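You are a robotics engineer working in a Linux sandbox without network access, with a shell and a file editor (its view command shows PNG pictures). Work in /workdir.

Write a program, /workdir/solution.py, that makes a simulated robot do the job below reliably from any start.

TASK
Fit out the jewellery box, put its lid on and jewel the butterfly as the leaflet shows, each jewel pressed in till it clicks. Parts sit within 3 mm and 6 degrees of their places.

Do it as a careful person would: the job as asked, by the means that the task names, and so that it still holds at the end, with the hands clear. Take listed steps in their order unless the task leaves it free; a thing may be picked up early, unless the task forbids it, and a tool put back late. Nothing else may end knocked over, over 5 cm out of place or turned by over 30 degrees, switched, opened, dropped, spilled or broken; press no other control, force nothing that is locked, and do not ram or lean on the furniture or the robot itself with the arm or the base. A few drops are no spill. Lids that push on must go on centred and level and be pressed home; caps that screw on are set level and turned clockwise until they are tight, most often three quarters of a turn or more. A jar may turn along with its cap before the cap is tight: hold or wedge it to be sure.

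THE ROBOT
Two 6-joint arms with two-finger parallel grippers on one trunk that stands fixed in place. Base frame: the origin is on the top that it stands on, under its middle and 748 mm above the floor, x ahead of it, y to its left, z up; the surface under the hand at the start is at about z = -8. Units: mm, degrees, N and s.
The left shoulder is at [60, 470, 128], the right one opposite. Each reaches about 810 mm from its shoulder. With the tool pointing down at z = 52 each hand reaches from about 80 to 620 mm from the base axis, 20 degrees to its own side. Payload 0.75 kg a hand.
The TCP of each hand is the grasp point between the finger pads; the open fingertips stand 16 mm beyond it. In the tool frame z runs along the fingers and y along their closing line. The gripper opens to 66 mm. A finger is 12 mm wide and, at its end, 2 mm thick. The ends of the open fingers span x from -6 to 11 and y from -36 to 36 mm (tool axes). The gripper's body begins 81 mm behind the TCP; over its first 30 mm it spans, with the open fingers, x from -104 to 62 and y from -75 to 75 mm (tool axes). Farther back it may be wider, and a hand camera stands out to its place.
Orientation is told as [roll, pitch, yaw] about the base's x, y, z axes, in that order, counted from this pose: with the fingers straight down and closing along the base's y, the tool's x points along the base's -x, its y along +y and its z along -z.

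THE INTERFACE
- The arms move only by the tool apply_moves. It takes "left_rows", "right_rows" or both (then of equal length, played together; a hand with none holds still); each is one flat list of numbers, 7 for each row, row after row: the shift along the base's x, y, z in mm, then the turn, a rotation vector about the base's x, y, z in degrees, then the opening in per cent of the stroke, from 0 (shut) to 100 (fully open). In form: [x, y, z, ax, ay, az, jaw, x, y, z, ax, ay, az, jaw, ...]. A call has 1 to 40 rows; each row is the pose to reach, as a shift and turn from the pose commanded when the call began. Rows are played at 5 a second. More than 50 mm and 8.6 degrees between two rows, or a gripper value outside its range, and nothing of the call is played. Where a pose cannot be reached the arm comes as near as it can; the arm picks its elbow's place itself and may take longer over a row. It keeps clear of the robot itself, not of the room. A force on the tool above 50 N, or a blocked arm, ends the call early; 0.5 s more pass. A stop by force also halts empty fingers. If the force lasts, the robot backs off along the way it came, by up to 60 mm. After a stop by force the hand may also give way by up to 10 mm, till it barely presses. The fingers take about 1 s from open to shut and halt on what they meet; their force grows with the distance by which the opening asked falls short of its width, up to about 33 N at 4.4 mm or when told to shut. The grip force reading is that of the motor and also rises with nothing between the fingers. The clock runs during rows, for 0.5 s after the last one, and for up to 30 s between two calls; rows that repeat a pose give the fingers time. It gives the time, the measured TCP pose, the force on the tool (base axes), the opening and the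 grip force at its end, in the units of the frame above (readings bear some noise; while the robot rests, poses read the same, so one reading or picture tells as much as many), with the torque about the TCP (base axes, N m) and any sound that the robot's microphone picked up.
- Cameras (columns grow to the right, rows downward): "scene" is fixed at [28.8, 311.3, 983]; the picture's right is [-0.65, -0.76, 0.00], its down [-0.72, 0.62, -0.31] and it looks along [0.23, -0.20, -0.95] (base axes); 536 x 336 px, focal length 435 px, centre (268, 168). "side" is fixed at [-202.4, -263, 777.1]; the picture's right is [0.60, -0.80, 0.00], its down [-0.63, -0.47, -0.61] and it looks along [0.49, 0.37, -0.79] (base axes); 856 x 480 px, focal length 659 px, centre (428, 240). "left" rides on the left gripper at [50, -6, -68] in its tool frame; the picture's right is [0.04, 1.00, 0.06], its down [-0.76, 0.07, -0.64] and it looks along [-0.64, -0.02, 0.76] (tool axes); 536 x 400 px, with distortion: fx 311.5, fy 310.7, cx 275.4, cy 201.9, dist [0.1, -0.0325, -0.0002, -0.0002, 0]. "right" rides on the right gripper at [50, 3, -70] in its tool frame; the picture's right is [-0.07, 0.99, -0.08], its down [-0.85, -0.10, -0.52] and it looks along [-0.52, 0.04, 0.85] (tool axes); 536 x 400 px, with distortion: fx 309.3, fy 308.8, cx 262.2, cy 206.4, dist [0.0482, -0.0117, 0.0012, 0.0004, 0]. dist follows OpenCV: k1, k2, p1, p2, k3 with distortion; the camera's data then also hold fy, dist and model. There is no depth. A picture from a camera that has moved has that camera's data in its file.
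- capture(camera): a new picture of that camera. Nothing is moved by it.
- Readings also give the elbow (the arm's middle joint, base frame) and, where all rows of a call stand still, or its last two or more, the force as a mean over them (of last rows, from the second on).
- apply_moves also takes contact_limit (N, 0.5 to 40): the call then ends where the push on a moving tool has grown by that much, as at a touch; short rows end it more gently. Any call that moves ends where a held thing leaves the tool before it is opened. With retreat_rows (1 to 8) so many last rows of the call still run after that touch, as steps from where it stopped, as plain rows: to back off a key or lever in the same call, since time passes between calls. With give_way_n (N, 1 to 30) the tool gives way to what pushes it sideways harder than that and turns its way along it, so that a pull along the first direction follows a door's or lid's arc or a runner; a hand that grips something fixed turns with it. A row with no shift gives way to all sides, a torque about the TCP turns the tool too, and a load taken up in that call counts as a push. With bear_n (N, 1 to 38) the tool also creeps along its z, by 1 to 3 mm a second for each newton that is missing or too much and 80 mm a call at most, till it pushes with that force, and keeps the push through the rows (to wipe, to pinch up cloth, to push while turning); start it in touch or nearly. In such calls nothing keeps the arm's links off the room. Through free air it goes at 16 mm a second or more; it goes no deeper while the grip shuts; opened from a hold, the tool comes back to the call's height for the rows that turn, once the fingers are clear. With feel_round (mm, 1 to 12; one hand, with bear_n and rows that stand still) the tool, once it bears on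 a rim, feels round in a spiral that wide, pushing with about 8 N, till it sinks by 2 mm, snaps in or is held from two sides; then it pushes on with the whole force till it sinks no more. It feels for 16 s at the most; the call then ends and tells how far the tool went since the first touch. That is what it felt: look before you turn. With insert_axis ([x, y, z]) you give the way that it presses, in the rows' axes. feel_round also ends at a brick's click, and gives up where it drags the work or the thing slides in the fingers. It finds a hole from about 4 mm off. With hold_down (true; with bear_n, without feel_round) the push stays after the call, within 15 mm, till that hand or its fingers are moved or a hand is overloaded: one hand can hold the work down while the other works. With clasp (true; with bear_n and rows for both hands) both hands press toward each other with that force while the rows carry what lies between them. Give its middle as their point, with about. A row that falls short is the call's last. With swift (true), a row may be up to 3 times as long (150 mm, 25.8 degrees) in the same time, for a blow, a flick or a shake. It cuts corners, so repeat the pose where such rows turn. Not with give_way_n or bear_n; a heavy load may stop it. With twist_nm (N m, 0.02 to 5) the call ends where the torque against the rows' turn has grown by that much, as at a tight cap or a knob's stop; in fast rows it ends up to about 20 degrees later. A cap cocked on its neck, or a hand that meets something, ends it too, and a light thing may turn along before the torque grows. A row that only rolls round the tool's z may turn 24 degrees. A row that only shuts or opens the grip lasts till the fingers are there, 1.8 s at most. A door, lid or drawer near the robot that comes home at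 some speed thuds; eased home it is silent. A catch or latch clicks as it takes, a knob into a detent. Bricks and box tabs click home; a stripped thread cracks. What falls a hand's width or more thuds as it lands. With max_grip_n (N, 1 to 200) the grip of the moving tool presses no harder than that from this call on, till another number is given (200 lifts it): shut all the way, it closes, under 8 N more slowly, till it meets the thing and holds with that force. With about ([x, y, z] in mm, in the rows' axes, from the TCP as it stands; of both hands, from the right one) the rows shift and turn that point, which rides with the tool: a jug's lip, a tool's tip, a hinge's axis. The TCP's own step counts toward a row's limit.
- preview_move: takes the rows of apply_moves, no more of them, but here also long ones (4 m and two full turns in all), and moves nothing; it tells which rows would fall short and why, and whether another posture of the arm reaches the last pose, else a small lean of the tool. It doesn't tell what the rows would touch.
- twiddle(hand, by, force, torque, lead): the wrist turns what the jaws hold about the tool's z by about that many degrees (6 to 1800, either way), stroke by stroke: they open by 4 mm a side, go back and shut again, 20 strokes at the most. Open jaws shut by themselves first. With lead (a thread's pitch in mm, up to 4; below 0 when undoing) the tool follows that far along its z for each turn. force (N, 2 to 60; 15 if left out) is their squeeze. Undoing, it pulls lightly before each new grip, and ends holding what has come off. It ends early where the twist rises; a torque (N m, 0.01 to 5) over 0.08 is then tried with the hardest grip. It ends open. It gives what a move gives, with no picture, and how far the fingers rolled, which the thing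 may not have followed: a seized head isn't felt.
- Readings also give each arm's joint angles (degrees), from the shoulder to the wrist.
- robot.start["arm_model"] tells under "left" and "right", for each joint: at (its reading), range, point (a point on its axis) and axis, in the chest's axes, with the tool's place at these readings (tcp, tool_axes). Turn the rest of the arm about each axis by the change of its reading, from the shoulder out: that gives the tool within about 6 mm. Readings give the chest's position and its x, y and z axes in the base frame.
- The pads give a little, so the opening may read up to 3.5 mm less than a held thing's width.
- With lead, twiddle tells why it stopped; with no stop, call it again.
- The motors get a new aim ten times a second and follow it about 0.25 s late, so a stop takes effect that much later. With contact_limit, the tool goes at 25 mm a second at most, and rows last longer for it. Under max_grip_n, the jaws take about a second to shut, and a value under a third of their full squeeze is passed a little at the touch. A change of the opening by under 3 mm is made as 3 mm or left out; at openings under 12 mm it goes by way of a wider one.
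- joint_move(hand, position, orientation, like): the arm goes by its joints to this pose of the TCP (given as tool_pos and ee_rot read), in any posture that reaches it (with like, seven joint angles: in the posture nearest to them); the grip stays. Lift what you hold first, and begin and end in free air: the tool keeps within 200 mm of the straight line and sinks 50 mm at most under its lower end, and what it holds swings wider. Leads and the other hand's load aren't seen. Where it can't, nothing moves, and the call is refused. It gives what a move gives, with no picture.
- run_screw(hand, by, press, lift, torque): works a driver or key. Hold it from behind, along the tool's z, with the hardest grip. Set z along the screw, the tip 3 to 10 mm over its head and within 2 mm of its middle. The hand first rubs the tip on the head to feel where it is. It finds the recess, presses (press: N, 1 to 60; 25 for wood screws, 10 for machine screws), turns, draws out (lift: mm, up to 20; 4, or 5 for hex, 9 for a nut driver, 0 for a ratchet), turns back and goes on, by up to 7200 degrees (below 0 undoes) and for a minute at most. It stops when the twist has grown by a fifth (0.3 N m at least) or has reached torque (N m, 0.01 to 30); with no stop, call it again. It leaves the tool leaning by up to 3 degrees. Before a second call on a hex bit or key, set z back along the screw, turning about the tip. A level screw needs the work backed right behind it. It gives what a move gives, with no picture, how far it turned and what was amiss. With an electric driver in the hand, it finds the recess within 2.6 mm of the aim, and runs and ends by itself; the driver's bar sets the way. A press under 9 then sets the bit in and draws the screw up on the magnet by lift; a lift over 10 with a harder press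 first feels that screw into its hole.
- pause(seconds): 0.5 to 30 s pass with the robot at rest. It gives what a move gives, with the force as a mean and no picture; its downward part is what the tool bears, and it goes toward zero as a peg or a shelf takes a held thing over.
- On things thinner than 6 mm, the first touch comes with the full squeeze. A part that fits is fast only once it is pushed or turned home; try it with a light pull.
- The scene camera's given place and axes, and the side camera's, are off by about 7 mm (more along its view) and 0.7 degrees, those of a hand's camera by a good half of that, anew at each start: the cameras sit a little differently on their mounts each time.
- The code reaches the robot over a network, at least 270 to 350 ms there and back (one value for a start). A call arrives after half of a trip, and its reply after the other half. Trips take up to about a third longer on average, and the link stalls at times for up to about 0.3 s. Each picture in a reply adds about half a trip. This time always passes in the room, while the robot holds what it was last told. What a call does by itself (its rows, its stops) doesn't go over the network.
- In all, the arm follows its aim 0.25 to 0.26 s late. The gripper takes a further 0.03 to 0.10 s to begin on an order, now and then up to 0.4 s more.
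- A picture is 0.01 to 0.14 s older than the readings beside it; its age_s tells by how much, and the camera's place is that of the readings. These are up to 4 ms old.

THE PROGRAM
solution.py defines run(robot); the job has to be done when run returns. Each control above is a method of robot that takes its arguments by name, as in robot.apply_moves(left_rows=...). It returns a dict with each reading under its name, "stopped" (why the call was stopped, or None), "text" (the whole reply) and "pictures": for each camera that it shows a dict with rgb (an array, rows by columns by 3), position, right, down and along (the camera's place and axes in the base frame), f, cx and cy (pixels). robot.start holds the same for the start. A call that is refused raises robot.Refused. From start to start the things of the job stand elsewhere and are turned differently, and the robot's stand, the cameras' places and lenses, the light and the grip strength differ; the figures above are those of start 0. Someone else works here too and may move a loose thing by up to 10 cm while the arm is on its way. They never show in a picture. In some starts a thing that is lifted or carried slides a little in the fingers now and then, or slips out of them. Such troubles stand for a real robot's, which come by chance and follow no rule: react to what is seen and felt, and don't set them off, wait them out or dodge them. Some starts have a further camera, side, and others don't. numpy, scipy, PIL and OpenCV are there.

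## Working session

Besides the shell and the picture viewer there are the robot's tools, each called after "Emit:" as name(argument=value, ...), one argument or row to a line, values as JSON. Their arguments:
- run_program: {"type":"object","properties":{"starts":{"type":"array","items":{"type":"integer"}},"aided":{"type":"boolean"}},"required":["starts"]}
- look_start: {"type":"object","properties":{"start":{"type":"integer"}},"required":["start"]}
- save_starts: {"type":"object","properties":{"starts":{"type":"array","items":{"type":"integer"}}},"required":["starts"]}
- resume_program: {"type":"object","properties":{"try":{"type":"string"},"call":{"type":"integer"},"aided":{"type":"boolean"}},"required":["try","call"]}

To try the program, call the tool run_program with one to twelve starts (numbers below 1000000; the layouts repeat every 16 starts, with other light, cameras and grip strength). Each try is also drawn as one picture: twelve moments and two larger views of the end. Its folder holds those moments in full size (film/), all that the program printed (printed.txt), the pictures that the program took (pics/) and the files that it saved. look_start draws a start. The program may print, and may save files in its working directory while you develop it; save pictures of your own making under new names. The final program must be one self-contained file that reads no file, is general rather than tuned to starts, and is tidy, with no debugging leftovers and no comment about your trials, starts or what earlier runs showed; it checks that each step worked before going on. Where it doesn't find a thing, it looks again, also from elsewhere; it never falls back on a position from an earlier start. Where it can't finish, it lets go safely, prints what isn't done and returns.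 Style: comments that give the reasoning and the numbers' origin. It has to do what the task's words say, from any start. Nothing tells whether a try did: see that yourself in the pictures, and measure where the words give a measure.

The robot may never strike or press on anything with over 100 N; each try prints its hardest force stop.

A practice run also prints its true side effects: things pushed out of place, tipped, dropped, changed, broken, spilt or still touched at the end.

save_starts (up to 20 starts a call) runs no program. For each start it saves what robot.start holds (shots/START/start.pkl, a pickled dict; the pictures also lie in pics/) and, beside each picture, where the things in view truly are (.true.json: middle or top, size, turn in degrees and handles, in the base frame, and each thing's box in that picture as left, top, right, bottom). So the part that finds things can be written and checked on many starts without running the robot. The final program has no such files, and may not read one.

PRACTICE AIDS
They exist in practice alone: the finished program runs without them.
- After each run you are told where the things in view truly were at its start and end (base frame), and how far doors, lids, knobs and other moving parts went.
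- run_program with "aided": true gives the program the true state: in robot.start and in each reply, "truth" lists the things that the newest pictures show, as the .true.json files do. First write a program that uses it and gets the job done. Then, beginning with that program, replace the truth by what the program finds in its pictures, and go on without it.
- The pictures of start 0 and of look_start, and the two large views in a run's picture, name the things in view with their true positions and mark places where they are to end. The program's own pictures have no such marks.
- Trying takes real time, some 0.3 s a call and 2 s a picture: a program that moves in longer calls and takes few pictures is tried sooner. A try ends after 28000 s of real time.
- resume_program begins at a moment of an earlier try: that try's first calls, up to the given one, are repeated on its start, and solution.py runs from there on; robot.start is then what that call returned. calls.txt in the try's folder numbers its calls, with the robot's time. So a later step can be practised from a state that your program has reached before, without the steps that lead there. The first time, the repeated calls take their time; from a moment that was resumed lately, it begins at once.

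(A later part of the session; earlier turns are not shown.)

Emit:
run_program(
  starts=[41,49,50,54,57,60,63,67,68,74,75,78],
  aided=true,
)

```text
start 41: the program ran to its end; ended at 1270 s after 504 calls; force stops 0; side effects: none; picture: runs/022_start41/film.png
truly, at the start (base frame, mm): walnut jewellery box middle [348.0, 143.0, 18.0], turned -179.0 degrees; butterfly lid middle [345.0, 354.0, 11.0], turned 56.0 degrees; long divider middle [332.0, -59.0, 18.0], turned 86.0 degrees; short divider middle [365.0, -19.0, 18.0], turned 86.0 degrees; short divider middle [407.0, -16.0, 18.0], turned 85.0 degrees; purple ring pad middle [374.0, -128.0, 20.0], turned 63.0 degrees; large teal jewel middle [289.0, -14.0, 9.0], turned 126.0 degrees; large teal jewel middle [286.0, -56.0, 9.0], turned 59.0 degrees; small pink jewel middle [188.0, -112.0, 3.0], turned -43.0 degrees; small pink jewel middle [284.0, -98.0, 8.0], turned 144.0 degrees; small blue jewel middle [244.0, -53.0, 8.0], turned 3.0 degrees; small blue jewel middle [343.0, -194.0, 3.0], turned -178.0 degrees; large purple jewel middle [239.0, -137.0, 9.0], turned 164.0 degrees; large purple jewel middle [250.0, 31.0, 9.0], turned -175.0 degrees; small teal jewel middle [292.0, 28.0, 8.0], turned 17.0 degrees; small teal jewel middle [247.0, -11.0, 8.0], turned -35.0 degrees
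truly, at the end (base frame, mm): walnut jewellery box middle [349.0, 143.0, 18.0], turned -179.0 degrees; butterfly lid middle [349.0, 143.0, 55.0], turned -179.0 degrees; long divider middle [348.0, 143.0, 17.0], turned -179.0 degrees; short divider middle [320.0, 142.0, 17.0], turned 91.0 degrees; short divider middle [378.0, 143.0, 17.0], turned -89.0 degrees; purple ring pad middle [348.0, 171.0, 18.0], turned 0.0 degrees; large teal jewel middle [289.0, -14.0, 9.0], turned 126.0 degrees; large teal jewel middle [286.0, -56.0, 9.0], turned 59.0 degrees; small pink jewel middle [188.0, -112.0, 3.0], turned -43.0 degrees; small pink jewel middle [320.0, 122.0, 57.0], turned -94.0 degrees; small blue jewel middle [244.0, -53.0, 8.0], turned 3.0 degrees; small blue jewel middle [343.0, -194.0, 3.0], turned -178.0 degrees; large purple jewel middle [239.0, -137.0, 9.0], turned 164.0 degrees; large purple jewel middle [250.0, 30.0, 9.0], turned -175.0 degrees; small teal jewel middle [292.0, 28.0, 8.0], turned 17.0 degrees; small teal jewel middle [247.0, -11.0, 8.0], turned -35.0 degrees
the jewel is no longer where it was; looking again
the jewel is no longer where it was; looking again
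the jewel is no longer where it was; looking again
the jewel is no longer where it was; looking again
the jewel is no longer where it was; looking again
the jewel is no longer where it was; looking again
FAILED small pink jewel
done 6 calls 504 cpu 84

start 49: the program ran to its end; ended at 2250 s after 934 calls; force stops 0; side effects: none; picture: runs/022_start49/film.png
truly, at the start (base frame, mm): walnut jewellery box middle [312.0, 174.0, 23.0], turned 175.0 degrees; butterfly lid middle [324.0, 387.0, 16.0], turned -46.0 degrees; long divider middle [306.0, -86.0, 23.0], turned 81.0 degrees; short divider middle [356.0, -48.0, 23.0], turned 86.0 degrees; short divider middle [398.0, -56.0, 23.0], turned 86.0 degrees; purple ring pad middle [389.0, -180.0, 25.0], turned -61.0 degrees; large teal jewel middle [282.0, 41.0, 8.0], turned 176.0 degrees; large teal jewel middle [280.0, -42.0, 13.0], turned 167.0 degrees; small pink jewel middle [155.0, -120.0, 7.0], turned 85.0 degrees; small pink jewel middle [327.0, 40.0, 8.0], turned -40.0 degrees; small blue jewel middle [274.0, -126.0, 13.0], turned 117.0 degrees; small blue jewel middle [297.0, -198.0, 8.0], turned 60.0 degrees; large purple jewel middle [247.0, -194.0, 8.0], turned -46.0 degrees; large purple jewel middle [277.0, -84.0, 13.0], turned 26.0 degrees; small teal jewel middle [238.0, -39.0, 13.0], turned 108.0 degrees; small teal jewel middle [414.0, -56.0, 8.0], turned 24.0 degrees
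truly, at the end (base frame, mm): walnut jewellery box middle [313.0, 174.0, 23.0], turned 175.0 degrees; butterfly lid middle [313.0, 173.0, 60.0], turned 175.0 degrees; long divider middle [313.0, 174.0, 22.0], turned 175.0 degrees; short divider middle [284.0, 177.0, 22.0], turned -95.0 degrees; short divider middle [342.0, 171.0, 22.0], turned -95.0 degrees; purple ring pad middle [316.0, 202.0, 23.0], turned 175.0 degrees; large teal jewel middle [372.0, 130.0, 62.0], turned 66.0 degrees; large teal jewel middle [249.0, 140.0, 62.0], turned -2.0 degrees; small pink jewel middle [342.0, 151.0, 62.0], turned 8.0 degrees; small pink jewel middle [282.0, 155.0, 62.0], turned 120.0 degrees; small blue jewel middle [370.0, 158.0, 62.0], turned 38.0 degrees; small blue jewel middle [255.0, 168.0, 62.0], turned -67.0 degrees; large purple jewel middle [266.0, 211.0, 62.0], turned 164.0 degrees; large purple jewel middle [366.0, 203.0, 62.0], turned 113.0 degrees; small teal jewel middle [289.0, 191.0, 62.0], turned 92.0 degrees; small teal jewel middle [341.0, 187.0, 62.0], turned -41.0 degrees
done 15 calls 934 cpu 113

start 50: the program ran to its end; ended at 2199 s after 962 calls; force stops 0; side effects: none; picture: runs/022_start50/film.png
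truly, at the start (base frame, mm): walnut jewellery box middle [218.0, 207.0, 23.0], turned -175.0 degrees; butterfly lid middle [275.0, 429.0, 17.0], turned 66.0 degrees; long divider middle [292.0, -86.0, 23.0], turned 92.0 degrees; short divider middle [321.0, -43.0, 23.0], turned 92.0 degrees; short divider middle [351.0, -42.0, 23.0], turned 92.0 degrees; purple ring pad middle [358.0, -176.0, 25.0], turned -74.0 degrees; large teal jewel middle [306.0, 49.0, 8.0], turned -93.0 degrees; large teal jewel middle [208.0, -174.0, 14.0], turned 151.0 degrees; small pink jewel middle [243.0, -4.0, 13.0], turned -138.0 degrees; small pink jewel middle [248.0, -130.0, 13.0], turned 55.0 degrees; small blue jewel middle [353.0, 50.0, 8.0], turned 170.0 degrees; small blue jewel middle [271.0, -206.0, 7.0], turned 10.0 degrees; large purple jewel middle [246.0, -88.0, 14.0], turned -151.0 degrees; large purple jewel middle [212.0, 42.0, 8.0], turned -27.0 degrees; small teal jewel middle [206.0, -132.0, 13.0], turned -20.0 degrees; small teal jewel middle [204.0, -90.0, 13.0], turned 64.0 degrees
truly, at the end (base frame, mm): walnut jewellery box middle [218.0, 207.0, 23.0], turned -176.0 degrees; butterfly lid middle [217.0, 207.0, 61.0], turned -176.0 degrees; long divider middle [218.0, 206.0, 22.0], turned -176.0 degrees; short divider middle [247.0, 208.0, 22.0], turned -86.0 degrees; short divider middle [189.0, 204.0, 22.0], turned 94.0 degrees; purple ring pad middle [216.0, 237.0, 24.0], turned -176.0 degrees; large teal jewel middle [282.0, 174.0, 63.0], turned 61.0 degrees; large teal jewel middle [158.0, 165.0, 63.0], turned -130.0 degrees; small pink jewel middle [249.0, 190.0, 62.0], turned 61.0 degrees; small pink jewel middle [189.0, 185.0, 62.0], turned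 20.0 degrees; small blue jewel middle [160.0, 193.0, 62.0], turned -81.0 degrees; small blue jewel middle [276.0, 202.0, 62.0], turned -67.0 degrees; large purple jewel middle [264.0, 245.0, 63.0], turned 153.0 degrees; large purple jewel middle [165.0, 237.0, 63.0], turned -159.0 degrees; small teal jewel middle [242.0, 225.0, 62.0], turned -165.0 degrees; small teal jewel middle [190.0, 221.0, 62.0], turned 113.0 degrees
done 15 calls 962 cpu 125

start 54: the program ran to its end; ended at 2291 s after 986 calls; force stops 0; side effects: none; picture: runs/022_start54/film.png
truly, at the start (base frame, mm): walnut jewellery box middle [309.0, 168.0, 20.0], turned 152.0 degrees; butterfly lid middle [287.0, 452.0, 13.0], turned -54.0 degrees; long divider middle [309.0, -76.0, 20.0], turned 87.0 degrees; short divider middle [341.0, -36.0, 20.0], turned 87.0 degrees; short divider middle [371.0, -38.0, 20.0], turned 87.0 degrees; purple ring pad middle [357.0, -196.0, 18.0], turned -39.0 degrees; large teal jewel middle [265.0, -32.0, 10.0], turned 88.0 degrees; large teal jewel middle [263.0, -74.0, 10.0], turned 115.0 degrees; small pink jewel middle [261.0, -116.0, 10.0], turned -97.0 degrees; small pink jewel middle [290.0, 55.0, 4.0], turned -116.0 degrees; small blue jewel middle [223.0, -30.0, 10.0], turned -132.0 degrees; small blue jewel middle [263.0, -184.0, 3.0], turned -81.0 degrees; large purple jewel middle [201.0, -211.0, 5.0], turned 146.0 degrees; large purple jewel middle [226.0, 12.0, 10.0], turned -141.0 degrees; small teal jewel middle [219.0, -113.0, 10.0], turned 147.0 degrees; small teal jewel middle [397.0, 52.0, 4.0], turned -180.0 degrees
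truly, at the end (base frame, mm): walnut jewellery box middle [309.0, 169.0, 20.0], turned 152.0 degrees; butterfly lid middle [308.0, 169.0, 57.0], turned 152.0 degrees; long divider middle [308.0, 169.0, 19.0], turned 152.0 degrees; short divider middle [334.0, 155.0, 19.0], turned 62.0 degrees; short divider middle [283.0, 182.0, 19.0], turned -118.0 degrees; purple ring pad middle [324.0, 194.0, 20.0], turned 153.0 degrees; large teal jewel middle [236.0, 165.0, 59.0], turned -151.0 degrees; large teal jewel middle [345.0, 107.0, 59.0], turned -33.0 degrees; small pink jewel middle [272.0, 166.0, 59.0], turned 39.0 degrees; small pink jewel middle [325.0, 138.0, 59.0], turned 140.0 degrees; small blue jewel middle [253.0, 188.0, 59.0], turned -41.0 degrees; small blue jewel middle [355.0, 133.0, 59.0], turned 146.0 degrees; large purple jewel middle [368.0, 176.0, 59.0], turned 0.0 degrees; large purple jewel middle [280.0, 223.0, 59.0], turned -125.0 degrees; small teal jewel middle [293.0, 196.0, 59.0], turned 163.0 degrees; small teal jewel middle [339.0, 171.0, 59.0], turned 1.0 degrees
done 15 calls 986 cpu 114

start 57: the program ran to its end; ended at 2256 s after 974 calls; force stops 0; side effects: none; picture: runs/022_start57/film.png
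truly, at the start (base frame, mm): walnut jewellery box middle [348.0, 143.0, 18.0], turned -179.0 degrees; butterfly lid middle [345.0, 354.0, 11.0], turned 56.0 degrees; long divider middle [332.0, -59.0, 18.0], turned 86.0 degrees; short divider middle [365.0, -19.0, 18.0], turned 86.0 degrees; short divider middle [407.0, -16.0, 18.0], turned 85.0 degrees; purple ring pad middle [374.0, -128.0, 20.0], turned 63.0 degrees; large teal jewel middle [289.0, -14.0, 9.0], turned 126.0 degrees; large teal jewel middle [286.0, -56.0, 9.0], turned 59.0 degrees; small pink jewel middle [178.0, -90.0, 2.0], turned 154.0 degrees; small pink jewel middle [284.0, -98.0, 8.0], turned 144.0 degrees; small blue jewel middle [244.0, -53.0, 8.0], turned 3.0 degrees; small blue jewel middle [343.0, -194.0, 3.0], turned -178.0 degrees; large purple jewel middle [239.0, -137.0, 9.0], turned 164.0 degrees; large purple jewel middle [250.0, 31.0, 9.0], turned -175.0 degrees; small teal jewel middle [292.0, 28.0, 8.0], turned 17.0 degrees; small teal jewel middle [247.0, -11.0, 8.0], turned -35.0 degrees
truly, at the end (base frame, mm): walnut jewellery box middle [349.0, 142.0, 18.0], turned -179.0 degrees; butterfly lid middle [349.0, 142.0, 55.0], turned -179.0 degrees; long divider middle [349.0, 142.0, 17.0], turned -179.0 degrees; short divider middle [321.0, 141.0, 17.0], turned 91.0 degrees; short divider middle [379.0, 143.0, 17.0], turned -89.0 degrees; purple ring pad middle [349.0, 172.0, 18.0], turned 1.0 degrees; large teal jewel middle [287.0, 103.0, 58.0], turned -21.0 degrees; large teal jewel middle [411.0, 106.0, 58.0], turned -178.0 degrees; small pink jewel middle [379.0, 123.0, 57.0], turned -175.0 degrees; small pink jewel middle [319.0, 122.0, 57.0], turned -140.0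 degrees; small blue jewel middle [407.0, 133.0, 57.0], turned 155.0 degrees; small blue jewel middle [291.0, 131.0, 57.0], turned -11.0 degrees; large purple jewel middle [298.0, 176.0, 58.0], turned -164.0 degrees; large purple jewel middle [398.0, 177.0, 58.0], turned -143.0 degrees; small teal jewel middle [374.0, 159.0, 57.0], turned 155.0 degrees; small teal jewel middle [322.0, 158.0, 57.0], turned 133.0 degrees
the short divider has shifted in the fingers; looking again
the jewel is no longer where it was; looking again
the jewel is no longer where it was; looking again
done 15 calls 974 cpu 121

start 60: the program ran to its end; ended at 2240 s after 938 calls; force stops 0; side effects: none; picture: runs/022_start60/film.png
truly, at the start (base frame, mm): walnut jewellery box middle [266.0, 6.0, 17.0], turned 172.0 degrees; butterfly lid middle [245.0, 264.0, 11.0], turned 120.0 degrees; long divider middle [331.0, -241.0, 17.0], turned 91.0 degrees; short divider middle [360.0, -198.0, 17.0], turned 91.0 degrees; short divider middle [401.0, -206.0, 17.0], turned 90.0 degrees; purple ring pad middle [379.0, -306.0, 19.0], turned 18.0 degrees; large teal jewel middle [241.0, -159.0, 8.0], turned -161.0 degrees; large teal jewel middle [246.0, -327.0, 8.0], turned -145.0 degrees; small pink jewel middle [245.0, -285.0, 7.0], turned -70.0 degrees; small pink jewel middle [283.0, -158.0, 7.0], turned 36.0 degrees; small blue jewel middle [220.0, -114.0, 2.0], turned -27.0 degrees; small blue jewel middle [300.0, -353.0, 2.0], turned -14.0 degrees; large purple jewel middle [285.0, -242.0, 8.0], turned 58.0 degrees; large purple jewel middle [275.0, -114.0, 3.0], turned -162.0 degrees; small teal jewel middle [287.0, -284.0, 7.0], turned 168.0 degrees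; small teal jewel middle [390.0, -110.0, 2.0], turned 115.0 degrees
truly, at the end (base frame, mm): walnut jewellery box middle [267.0, 10.0, 17.0], turned 171.0 degrees; butterfly lid middle [267.0, 10.0, 55.0], turned 172.0 degrees; long divider middle [267.0, 9.0, 16.0], turned 171.0 degrees; short divider middle [239.0, 14.0, 16.0], turned 81.0 degrees; short divider middle [295.0, 5.0, 16.0], turned -99.0 degrees; purple ring pad middle [271.0, 37.0, 18.0], turned -9.0 degrees; large teal jewel middle [323.0, -36.0, 57.0], turned 71.0 degrees; large teal jewel middle [200.0, -18.0, 57.0], turned -11.0 degrees; small pink jewel middle [235.0, -5.0, 56.0], turned -138.0 degrees; small pink jewel middle [294.0, -14.0, 56.0], turned -62.0 degrees; small blue jewel middle [208.0, 9.0, 56.0], turned -35.0 degrees; small blue jewel middle [323.0, -8.0, 56.0], turned 53.0 degrees; large purple jewel middle [223.0, 51.0, 57.0], turned 126.0 degrees; large purple jewel middle [322.0, 37.0, 57.0], turned 115.0 degrees; small teal jewel middle [244.0, 30.0, 56.0], turned -80.0 degrees; small teal jewel middle [295.0, 22.0, 56.0], turned -89.0 degrees
the ring pad does not go in; looking again
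the lid is no longer where it was; looking again
done 15 calls 938 cpu 102

start 63: the program ran to its end; ended at 1978 s after 868 calls; force stops 0; side effects: none; picture: runs/022_start63/film.png
truly, at the start (base frame, mm): walnut jewellery box middle [304.0, 167.0, 18.0], turned 105.0 degrees; butterfly lid middle [268.0, 462.0, 11.0], turned -2.0 degrees; long divider middle [293.0, -92.0, 18.0], turned 84.0 degrees; short divider middle [335.0, -53.0, 18.0], turned 87.0 degrees; short divider middle [365.0, -55.0, 18.0], turned 87.0 degrees; purple ring pad middle [370.0, -183.0, 20.0], turned -25.0 degrees; large teal jewel middle [259.0, -49.0, 9.0], turned -104.0 degrees; large teal jewel middle [257.0, -91.0, 9.0], turned -28.0 degrees; small pink jewel middle [254.0, -133.0, 8.0], turned 37.0 degrees; small pink jewel middle [273.0, 35.0, 3.0], turned -41.0 degrees; small blue jewel middle [203.0, 39.0, 3.0], turned 115.0 degrees; small blue jewel middle [213.0, -130.0, 8.0], turned 95.0 degrees; large purple jewel middle [220.0, -5.0, 9.0], turned 165.0 degrees; large purple jewel middle [210.0, -172.0, 9.0], turned -159.0 degrees; small teal jewel middle [252.0, -175.0, 8.0], turned 55.0 degrees; small teal jewel middle [215.0, -88.0, 8.0], turned 123.0 degrees
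truly, at the end (base frame, mm): walnut jewellery box middle [304.0, 165.0, 18.0], turned 105.0 degrees; butterfly lid middle [304.0, 166.0, 55.0], turned 105.0 degrees; long divider middle [304.0, 166.0, 17.0], turned 105.0 degrees; short divider middle [311.0, 138.0, 17.0], turned -165.0 degrees; short divider middle [297.0, 193.0, 17.0], turned 15.0 degrees; purple ring pad middle [332.0, 172.0, 18.0], turned 107.0 degrees; large teal jewel middle [251.0, 215.0, 58.0], turned -164.0 degrees; large teal jewel middle [284.0, 96.0, 58.0], turned 76.0 degrees; small pink jewel middle [277.0, 189.0, 57.0], turned 132.0 degrees; small pink jewel middle [293.0, 131.0, 57.0], turned -25.0 degrees; small blue jewel middle [279.0, 219.0, 57.0], turned 24.0 degrees; small blue jewel middle [310.0, 107.0, 57.0], turned -115.0 degrees; large purple jewel middle [323.0, 223.0, 58.0], turned 104.0 degrees; large purple jewel middle [350.0, 126.0, 58.0], turned 112.0 degrees; small teal jewel middle [326.0, 145.0, 57.0], turned -61.0 degrees; small teal jewel middle [312.0, 195.0, 57.0], turned 78.0 degrees
done 15 calls 868 cpu 105

start 67: the program ran to its end; ended at 2487 s after 1023 calls; force stops 0; side effects: none; picture: runs/022_start67/film.png
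truly, at the start (base frame, mm): walnut jewellery box middle [291.0, 21.0, 19.0], turned -154.0 degrees; butterfly lid middle [212.0, 249.0, 12.0], turned -12.0 degrees; long divider middle [323.0, -256.0, 19.0], turned 95.0 degrees; short divider middle [349.0, -211.0, 19.0], turned 95.0 degrees; short divider middle [378.0, -209.0, 19.0], turned 95.0 degrees; purple ring pad middle [377.0, -304.0, 21.0], turned 97.0 degrees; large teal jewel middle [229.0, -129.0, 4.0], turned 102.0 degrees; large teal jewel middle [277.0, -260.0, 9.0], turned -87.0 degrees; small pink jewel middle [231.0, -223.0, 9.0], turned 17.0 degrees; small pink jewel middle [239.0, -306.0, 9.0], turned 93.0 degrees; small blue jewel middle [269.0, -177.0, 9.0], turned 46.0 degrees; small blue jewel middle [285.0, -344.0, 9.0], turned 178.0 degrees; large purple jewel middle [243.0, -348.0, 9.0], turned 152.0 degrees; large purple jewel middle [273.0, -219.0, 9.0], turned 146.0 degrees; small teal jewel middle [281.0, -302.0, 9.0], turned 4.0 degrees; small teal jewel middle [235.0, -264.0, 9.0], turned 104.0 degrees
truly, at the end (base frame, mm): walnut jewellery box middle [292.0, 27.0, 19.0], turned -155.0 degrees; butterfly lid middle [293.0, 27.0, 56.0], turned -155.0 degrees; long divider middle [292.0, 27.0, 18.0], turned -154.0 degrees; short divider middle [266.0, 15.0, 18.0], turned -65.0 degrees; short divider middle [317.0, 40.0, 18.0], turned 115.0 degrees; purple ring pad middle [281.0, 53.0, 19.0], turned -154.0 degrees; large teal jewel middle [365.0, 19.0, 58.0], turned -104.0 degrees; large teal jewel middle [252.0, -34.0, 58.0], turned 148.0 degrees; small pink jewel middle [274.0, -4.0, 58.0], turned -168.0 degrees; small pink jewel middle [328.0, 21.0, 58.0], turned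 133.0 degrees; small blue jewel middle [349.0, 42.0, 58.0], turned -94.0 degrees; small blue jewel middle [244.0, -7.0, 58.0], turned 8.0 degrees; large purple jewel middle [233.0, 36.0, 58.0], turned -137.0 degrees; large purple jewel middle [323.0, 79.0, 58.0], turned 172.0 degrees; small teal jewel middle [262.0, 30.0, 58.0], turned 179.0 degrees; small teal jewel middle [309.0, 52.0, 58.0], turned -66.0 degrees
the ring pad does not go in; looking again
done 15 calls 1023 cpu 138

start 68: the program ran to its end; ended at 1803 s after 758 calls; force stops 0; side effects: none; picture: runs/022_start68/film.png
truly, at the start (base frame, mm): walnut jewellery box middle [271.0, 318.0, 18.0], turned 177.0 degrees; butterfly lid middle [224.0, 609.0, 12.0], turned 105.0 degrees; long divider middle [311.0, 49.0, 19.0], turned 91.0 degrees; short divider middle [340.0, 91.0, 19.0], turned 91.0 degrees; short divider middle [370.0, 92.0, 19.0], turned 91.0 degrees; purple ring pad middle [422.0, -48.0, 9.0], turned -1.0 degrees; large teal jewel middle [202.0, 181.0, 4.0], turned 103.0 degrees; large teal jewel middle [354.0, 182.0, 4.0], turned -94.0 degrees; small pink jewel middle [223.0, 48.0, 8.0], turned -60.0 degrees; small pink jewel middle [298.0, 177.0, 3.0], turned -121.0 degrees; small blue jewel middle [222.0, 90.0, 8.0], turned -28.0 degrees; small blue jewel middle [224.0, 6.0, 8.0], turned 80.0 degrees; large purple jewel middle [224.0, -36.0, 9.0], turned -120.0 degrees; large purple jewel middle [264.0, 90.0, 9.0], turned -134.0 degrees; small teal jewel middle [266.0, -36.0, 8.0], turned 27.0 degrees; small teal jewel middle [266.0, 6.0, 8.0], turned -106.0 degrees
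truly, at the end (base frame, mm): walnut jewellery box middle [271.0, 317.0, 18.0], turned 177.0 degrees; butterfly lid middle [272.0, 317.0, 56.0], turned 177.0 degrees; long divider middle [271.0, 317.0, 17.0], turned 177.0 degrees; short divider middle [242.0, 318.0, 17.0], turned 87.0 degrees; short divider middle [300.0, 316.0, 17.0], turned -93.0 degrees; purple ring pad middle [273.0, 348.0, 19.0], turned -2.0 degrees; large teal jewel middle [208.0, 282.0, 58.0], turned -80.0 degrees; large teal jewel middle [332.0, 276.0, 58.0], turned -22.0 degrees; small pink jewel middle [301.0, 295.0, 57.0], turned 57.0 degrees; small pink jewel middle [241.0, 298.0, 57.0], turned 86.0 degrees; small blue jewel middle [213.0, 310.0, 57.0], turned -152.0 degrees; small blue jewel middle [329.0, 304.0, 57.0], turned 120.0 degrees; large purple jewel middle [224.0, 353.0, 58.0], turned 56.0 degrees; large purple jewel middle [323.0, 348.0, 58.0], turned -49.0 degrees; small teal jewel middle [247.0, 334.0, 57.0], turned -96.0 degrees; small teal jewel middle [299.0, 331.0, 57.0], turned -49.0 degrees
done 15 calls 758 cpu 97

start 74: the program ran to its end; ended at 3830 s after 1393 calls; force stops 0; side effects: none; picture: runs/022_start74/film.png
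truly, at the start (base frame, mm): walnut jewellery box middle [213.0, 184.0, 24.0], turned -85.0 degrees; butterfly lid middle [285.0, 423.0, 18.0], turned -106.0 degrees; long divider middle [294.0, -85.0, 24.0], turned 86.0 degrees; short divider middle [326.0, -44.0, 24.0], turned 88.0 degrees; short divider middle [356.0, -45.0, 24.0], turned 88.0 degrees; purple ring pad middle [332.0, -142.0, 26.0], turned -178.0 degrees; large teal jewel middle [167.0, 32.0, 10.0], turned -16.0 degrees; large teal jewel middle [296.0, 49.0, 10.0], turned -174.0 degrees; small pink jewel middle [280.0, -227.0, 9.0], turned 153.0 degrees; small pink jewel middle [250.0, 39.0, 9.0], turned -36.0 degrees; small blue jewel middle [247.0, -125.0, 14.0], turned -124.0 degrees; small blue jewel middle [206.0, -81.0, 14.0], turned -5.0 degrees; large purple jewel middle [203.0, -165.0, 15.0], turned 110.0 degrees; large purple jewel middle [250.0, -41.0, 15.0], turned 21.0 degrees; small teal jewel middle [208.0, -39.0, 14.0], turned 71.0 degrees; small teal jewel middle [245.0, -167.0, 14.0], turned -23.0 degrees
truly, at the end (base frame, mm): walnut jewellery box middle [213.0, 183.0, 24.0], turned -85.0 degrees; butterfly lid middle [213.0, 183.0, 62.0], turned -85.0 degrees; long divider middle [213.0, 184.0, 23.0], turned -85.0 degrees; short divider middle [211.0, 212.0, 23.0], turned 5.0 degrees; short divider middle [216.0, 154.0, 23.0], turned -175.0 degrees; purple ring pad middle [184.0, 180.0, 25.0], turned -86.0 degrees; large teal jewel middle [167.0, 32.0, 10.0], turned -16.0 degrees; large teal jewel middle [296.0, 49.0, 10.0], turned -174.0 degrees; small pink jewel middle [280.0, -227.0, 9.0], turned 153.0 degrees; small pink jewel middle [235.0, 155.0, 63.0], turned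 -32.0 degrees; small blue jewel middle [247.0, -125.0, 14.0], turned -124.0 degrees; small blue jewel middle [207.0, -81.0, 14.0], turned -5.0 degrees; large purple jewel middle [204.0, -165.0, 15.0], turned 110.0 degrees; large purple jewel middle [251.0, -41.0, 15.0], turned 21.0 degrees; small teal jewel middle [209.0, -39.0, 14.0], turned 71.0 degrees; small teal jewel middle [246.0, -167.0, 14.0], turned -24.0 degrees
the small pink jewel is nowhere to be seen; looking again
the small pink jewel is nowhere to be seen; looking again
the small pink jewel is nowhere to be seen; looking again
the small pink jewel is nowhere to be seen; looking again
the small pink jewel is nowhere to be seen; looking again
the small pink jewel is nowhere to be seen; looking again
FAILED small pink jewel
done 6 calls 1393 cpu 710

start 75: the program ran to its end; ended at 3659 s after 1655 calls; force stops 0; side effects: none; picture: runs/022_start75/film.png
truly, at the start (base frame, mm): walnut jewellery box middle [350.0, 194.0, 23.0], turned -16.0 degrees; butterfly lid middle [277.0, 440.0, 17.0], turned 79.0 degrees; long divider middle [328.0, -57.0, 24.0], turned 88.0 degrees; short divider middle [361.0, -17.0, 24.0], turned 86.0 degrees; short divider middle [391.0, -19.0, 24.0], turned 86.0 degrees; purple ring pad middle [370.0, -126.0, 25.0], turned 166.0 degrees; large teal jewel middle [285.0, -12.0, 14.0], turned 66.0 degrees; large teal jewel middle [282.0, -54.0, 14.0], turned -82.0 degrees; small pink jewel middle [238.0, -94.0, 13.0], turned -73.0 degrees; small pink jewel middle [374.0, 73.0, 8.0], turned -131.0 degrees; small blue jewel middle [243.0, -10.0, 13.0], turned -13.0 degrees; small blue jewel middle [277.0, -138.0, 13.0], turned 98.0 degrees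; large purple jewel middle [235.0, -135.0, 14.0], turned -158.0 degrees; large purple jewel middle [246.0, 32.0, 14.0], turned -60.0 degrees; small teal jewel middle [279.0, -96.0, 13.0], turned 105.0 degrees; small teal jewel middle [240.0, -52.0, 13.0], turned -87.0 degrees
truly, at the end (base frame, mm): walnut jewellery box middle [344.0, 194.0, 23.0], turned -16.0 degrees; butterfly lid middle [343.0, 195.0, 61.0], turned -16.0 degrees; long divider middle [344.0, 193.0, 22.0], turned -16.0 degrees; short divider middle [385.0, 181.0, 38.0], turned -78.0 degrees; short divider middle [316.0, 201.0, 22.0], turned 74.0 degrees; purple ring pad middle [336.0, 165.0, 24.0], turned 165.0 degrees; large teal jewel middle [413.0, 215.0, 63.0], turned 158.0 degrees; large teal jewel middle [294.0, 248.0, 63.0], turned -126.0 degrees; small pink jewel middle [378.0, 206.0, 62.0], turned 152.0 degrees; small pink jewel middle [320.0, 222.0, 62.0], turned 138.0 degrees; small blue jewel middle [402.0, 189.0, 62.0], turned 48.0 degrees; small blue jewel middle [290.0, 220.0, 62.0], turned -127.0 degrees; large purple jewel middle [286.0, 175.0, 63.0], turned 52.0 degrees; large purple jewel middle [382.0, 148.0, 63.0], turned -45.0 degrees; small teal jewel middle [364.0, 172.0, 62.0], turned -14.0 degrees; small teal jewel middle [314.0, 186.0, 62.0], turned 138.0 degrees
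the ring pad has shifted in the fingers; looking again
the ring pad has shifted in the fingers; looking again
the ring pad has shifted in the fingers; looking again
the ring pad has shifted in the fingers; looking again
the ring pad has shifted in the fingers; looking again
the left arm fell short: stopped in row 6 (left hand): the held thing left the tool; the commanded pose is now the measured one; looking again
the lid does not go in; looking again
the lid does not go in; looking again
the lid does not go in; looking again
done 15 calls 1655 cpu 135

start 78: the program ran to its end; ended at 2718 s after 1275 calls; force stops 0; side effects: none; picture: runs/022_start78/film.png
truly, at the start (base frame, mm): walnut jewellery box middle [274.0, 239.0, 22.0], turned -85.0 degrees; butterfly lid middle [312.0, 539.0, 15.0], turned -177.0 degrees; long divider middle [289.0, -22.0, 22.0], turned 84.0 degrees; short divider middle [334.0, 8.0, 22.0], turned 86.0 degrees; short divider middle [353.0, 13.0, 22.0], turned 84.0 degrees; purple ring pad middle [348.0, -122.0, 23.0], turned -148.0 degrees; large teal jewel middle [210.0, 70.0, 12.0], turned -63.0 degrees; large teal jewel middle [243.0, -18.0, 12.0], turned -89.0 degrees; small pink jewel middle [202.0, -13.0, 12.0], turned -6.0 degrees; small pink jewel middle [263.0, 110.0, 7.0], turned -6.0 degrees; small blue jewel middle [239.0, -59.0, 12.0], turned 144.0 degrees; small blue jewel middle [291.0, -133.0, 5.0], turned -85.0 degrees; large purple jewel middle [204.0, -125.0, 7.0], turned -109.0 degrees; large purple jewel middle [248.0, 24.0, 12.0], turned -11.0 degrees; small teal jewel middle [197.0, -55.0, 12.0], turned -147.0 degrees; small teal jewel middle [206.0, 28.0, 12.0], turned 38.0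 degrees
truly, at the end (base frame, mm): walnut jewellery box middle [273.0, 241.0, 22.0], turned -85.0 degrees; butterfly lid middle [392.0, 428.0, 15.0], turned 50.0 degrees; long divider middle [273.0, 241.0, 21.0], turned -85.0 degrees; short divider middle [270.0, 277.0, 34.0], turned -175.0 degrees; short divider middle [275.0, 212.0, 21.0], turned 5.0 degrees; purple ring pad middle [245.0, 237.0, 22.0], turned 93.0 degrees; large teal jewel middle [210.0, 70.0, 12.0], turned -63.0 degrees; large teal jewel middle [243.0, -18.0, 12.0], turned -89.0 degrees; small pink jewel middle [202.0, -13.0, 12.0], turned -6.0 degrees; small pink jewel middle [263.0, 110.0, 7.0], turned -6.0 degrees; small blue jewel middle [239.0, -59.0, 12.0], turned 144.0 degrees; small blue jewel middle [291.0, -133.0, 5.0], turned -85.0 degrees; large purple jewel middle [204.0, -125.0, 7.0], turned -109.0 degrees; large purple jewel middle [248.0, 24.0, 12.0], turned -11.0 degrees; small teal jewel middle [197.0, -55.0, 12.0], turned -147.0 degrees; small teal jewel middle [206.0, 28.0, 12.0], turned 38.0 degrees
the lid does not go in; looking again
the lid does not go in; looking again
the lid does not go in; looking again
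the lid does not go in; looking again
the lid does not go in; looking again
the lid does not go in; looking again
FAILED lid
done 4 calls 1275 cpu 67
```

```bash
cd /workdir && awk '/===== 1 /,/===== 3 /' runs/022_start75/notes.txt | cut -c1-230; echo; awk '/===== 1 /,/===== 3 /' runs/022_start78/notes.txt | cut -c1-230
```

```text
162 441s ===== 1 short divider
166 450s inspect left True ['short div'] [359.9 -16.1  22.2] y87 t0 TRUE short div [361 -17  24] y86 t0 
166 450s plan left lean 0 at [-22.   0.   4.] cost 0.03 open 14.00 direct 0.1s
170 462s track short divider 3 True 1.00/68 [-0.2 -0.6  0.1  0.  -0.  -0. ]
172 465s track short divider 1 True 1.00/68 [ 0.  0.  0.  0. -0.  0.]
174 470s lower from [ 1.3  0.4 -0.2] to [ 1.3  0.4 -0.2] push 2.40
176 472s check_hold gap 3.10 0.96/51 [ 1.3 -0.1 -0.4 -0.   0.7 -0.2]  slid [-0.   0.  -0.5] [-0.   0.3 -0.2] TRUE short div [361 -17  24] y86 t0
180 486s check_hold gap 2.70 0.98/51 [ 0.2 -0.  -0.6 -0.   0.5 -0.1]  slid [ 0.2 -0.  -1. ] [-0.   0.8 -0.2] TRUE short div [380 188 119] y-106 t5
180 486s track box 3 True 0.88/212 [ 0.1  0.6  0.5 -0.   0.  -0. ]
182 490s check_hold gap 2.70 1.00/52 [ 0.2  0.  -0.6 -0.   0.4  0. ]  slid [ 0.5 -0.  -1.4] [-0.   1.1 -0.2] TRUE short div [380 191  79] y-106 t6
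182 490s track box 1 True 0.92/141 [ 0.2 -0.  -0.1 -0.   0.  -0. ]
194 526s lower from [ 1.4 -1.2 12.5] to [ 1.  -1.3  2.9] push 14.40
197 530s press push 13.30 off [-1.1 -0.8  2.9] clicks 0
204 544s track box 3 True 0.90/574 [-0.3  1.  -0.2  0.   0.   0.1]
204 544s in_box 1.00/136 [ 0.2 -0.7  0.7  0.   0.1 -0. ]
204 544s inspect left True ['short div'] [376.1 187.4  20.2] y74 t0 TRUE short div [379 185  22] y-106 t0 off [ 0.2 -0.7  0.7  0.   0.1 -0. ]
204 544s MARK 
204 544s ===== 2 short divider
208 552s inspect left True ['short div'] [389.9 -18.   22.1] y87 t0 TRUE short div [391 -19  24] y86 t0 
208 552s plan left lean -10 at [-22.   0.   4.] cost 2.51 open 14.00 direct 0.2s
212 563s track short divider 3 True 1.00/68 [-0.3 -0.2  0.4  0.  -0.  -0. ]
214 566s track short divider 1 True 1.00/68 [ 0.4  0.2  0.   0.  -0.   0.1]
216 571s lower from [-0.2 -0.7  1. ] to [-0.2 -0.7  1. ] push 4.50
218 573s check_hold gap 2.70 0.92/45 [ 0.  -0.  -0.5 -0.   0.2 -0.1]  slid [0.4 0.  0.4] [-0.  -0.  -0.1] TRUE short div [391 -19  24] y86 t0
221 580s check_hold gap 2.70 0.86/42 [ 0.1  0.  -0.3 -0.   0.2 -0. ]  slid [0.6 0.  0.2] [-0.   0.2 -0.2] TRUE short div [322 199 115] y74 t4
221 580s track box 3 True 0.92/193 [-0.2 -1.2 -0.1  0.  -0.  -0.1]
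223 583s check_hold gap 2.70 0.90/44 [ 0.2 -0.  -0.4 -0.   0.3 -0. ]  slid [ 0.9  0.  -0.2] [-0.1  0.5 -0.2] TRUE short div [322 196  82] y74 t5
223 583s track box 1 True 0.98/162 [-0.1 -0.  -0.1 -0.   0.  -0. ]
236 621s lower from [ 0.2 -2.5 14.3] to [-0.3 -3.1  1.7] push 19.80
239 625s press push 15.10 off [-0.4 -1.2  2. ] clicks 0
246 640s track box 3 True 0.88/556 [ 1.3 -0.9  0.5 -0.  -0.  -0.1]
246 640s in_box 1.00/128 [-0.6  0.   0.5 -0.   0.   0.2]
246 640s inspect left True ['short div'] [320.9 200.1  20.3] y74 t0 TRUE short div [324 200  22] y74 t0 off [-0.6  0.   0.5 -0.   0.   0.2]
246 640s MARK 
246 640s ===== 3 ring pad

171 473s ===== 1 short divider
175 482s inspect left True ['short div'] [352.4  16.3  23.2] y84 t0 TRUE short div [353  13  22] y84 t0 
175 482s plan left lean 0 at [-22.   0.   4.] cost 4.17 open 9.00 direct 0.2s
179 491s track short divider 3 True 1.00/59 [ 0.5 -0.  -0.   0.  -0.   0.1]
181 494s track short divider 1 True 1.00/66 [ 0.1 -0.1  0.   0.  -0.  -0. ]
188 513s lower from [-0.5  0.1  1.1] to [-0.5  0.1  1.1] push 4.90
190 515s check_hold gap 2.90 1.00/40 [ 0.1 -0.1 -0.1 -0.   0.1 -0.2]  slid [0.7 0.  1.1] [-0.   0.1 -0.2] TRUE short div [353  13  22] y84 t0
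193 522s check_hold gap 2.90 0.97/39 [ 0.   0.  -0.1 -0.   0.3 -0.1]  slid [0.7 0.1 1.1] [-0.   0.4 -0.3] TRUE short div [272 210 119] y5 t4
193 522s track box 3 True 0.96/185 [-0.  -0.1  0.3 -0.  -0.  -0.1]
195 526s check_hold gap 2.90 1.00/40 [ 0.2 -0.  -0.2 -0.  -0.  -0. ]  slid [0.9 0.1 0.8] [-0.   0.4 -0.3] TRUE short div [273 208  79] y5 t5
195 526s track box 1 True 0.97/121 [-0.1  0.  -0.2 -0.   0.  -0. ]
205 556s lower from [-0.4 -1.  12.4] to [ 0.6 -1.8  1. ] push 19.70
208 560s press push 11.40 off [0.6 0.2 1. ] clicks 0
215 573s track box 3 True 0.90/629 [-0.3  1.1 -0.1  0.   0.   0.1]
215 573s in_box 1.00/136 [ 0.6 -0.5  0.4  0.  -0.   0.1]
215 573s inspect left True ['short div'] [275.7 213.3  21.3] y6 t0 TRUE short div [276 210  21] y5 t0 off [ 0.6 -0.5  0.4  0.  -0.   0.1]
215 573s MARK 
215 573s ===== 2 short divider
219 581s inspect left True ['short div'] [333.6  10.5  23.2] y86 t0 TRUE short div [334   8  22] y86 t0 
219 581s plan left lean 0 at [-22.   0.   4.] cost 0.06 open 14.00 direct 0.1s
224 597s track short divider 3 True 0.93/63 [ 0.8 -0.1  0.2 -0.   0.  -0. ]
226 600s track short divider 1 True 0.94/64 [-0.3  0.2 -0.  -0.   0.   0. ]
230 610s lower from [1.1 0.8 2.1] to [0.6 1.1 0.9] push 4.10
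232 612s check_hold gap 2.90 0.93/37 [ 0.5  0.1 -0.6  0.  -0.7 -0.1]  slid [-0.2  0.1 -0.1] [ 0.  -0.9 -0.1] TRUE short div [335   8  22] y86 t0
235 624s check_hold gap 2.90 0.97/39 [ 0.1 -0.1 -0.6 -0.   0.4 -0.1]  slid [-0.   0.1 -0.5] [-0.  -0.5 -0.2] TRUE short div [269 266 119] y-174 t3
235 624s track box 3 True 0.90/212 [-0.3 -0.3 -0.  -0.  -0.  -0.1]
237 627s check_hold gap 2.90 0.97/39 [ 0.1 -0.  -0.4 -0.   0.3 -0. ]  slid [ 0.1  0.1 -0.7] [-0.  -0.2 -0.2] TRUE short div [268 267  80] y-174 t4
237 627s track box 1 True 0.89/153 [ 0.1 -0.  -0.1 -0.  -0.  -0. ]
249 662s lower from [ 0.4 -0.8 13.6] to [ 0.7 -1.5  0.5] push 14.90
252 667s press push 11.70 off [0.7 0.9 0.4] clicks 0
259 680s track box 3 True 0.89/605 [ 0.9  0.6  0.   0.   0.  -0.2]
259 680s in_box 1.00/136 [-0.   0.4  0.4 -0.  -0.  -0.1]
259 680s inspect left True ['short div'] [270.2 271.6  21.3] y5 t0 TRUE short div [271 269  21] y-175 t0 off [-0.   0.4  0.4 -0.  -0.  -0.1]
259 680s MARK 
259 680s ===== 3 ring pad
```

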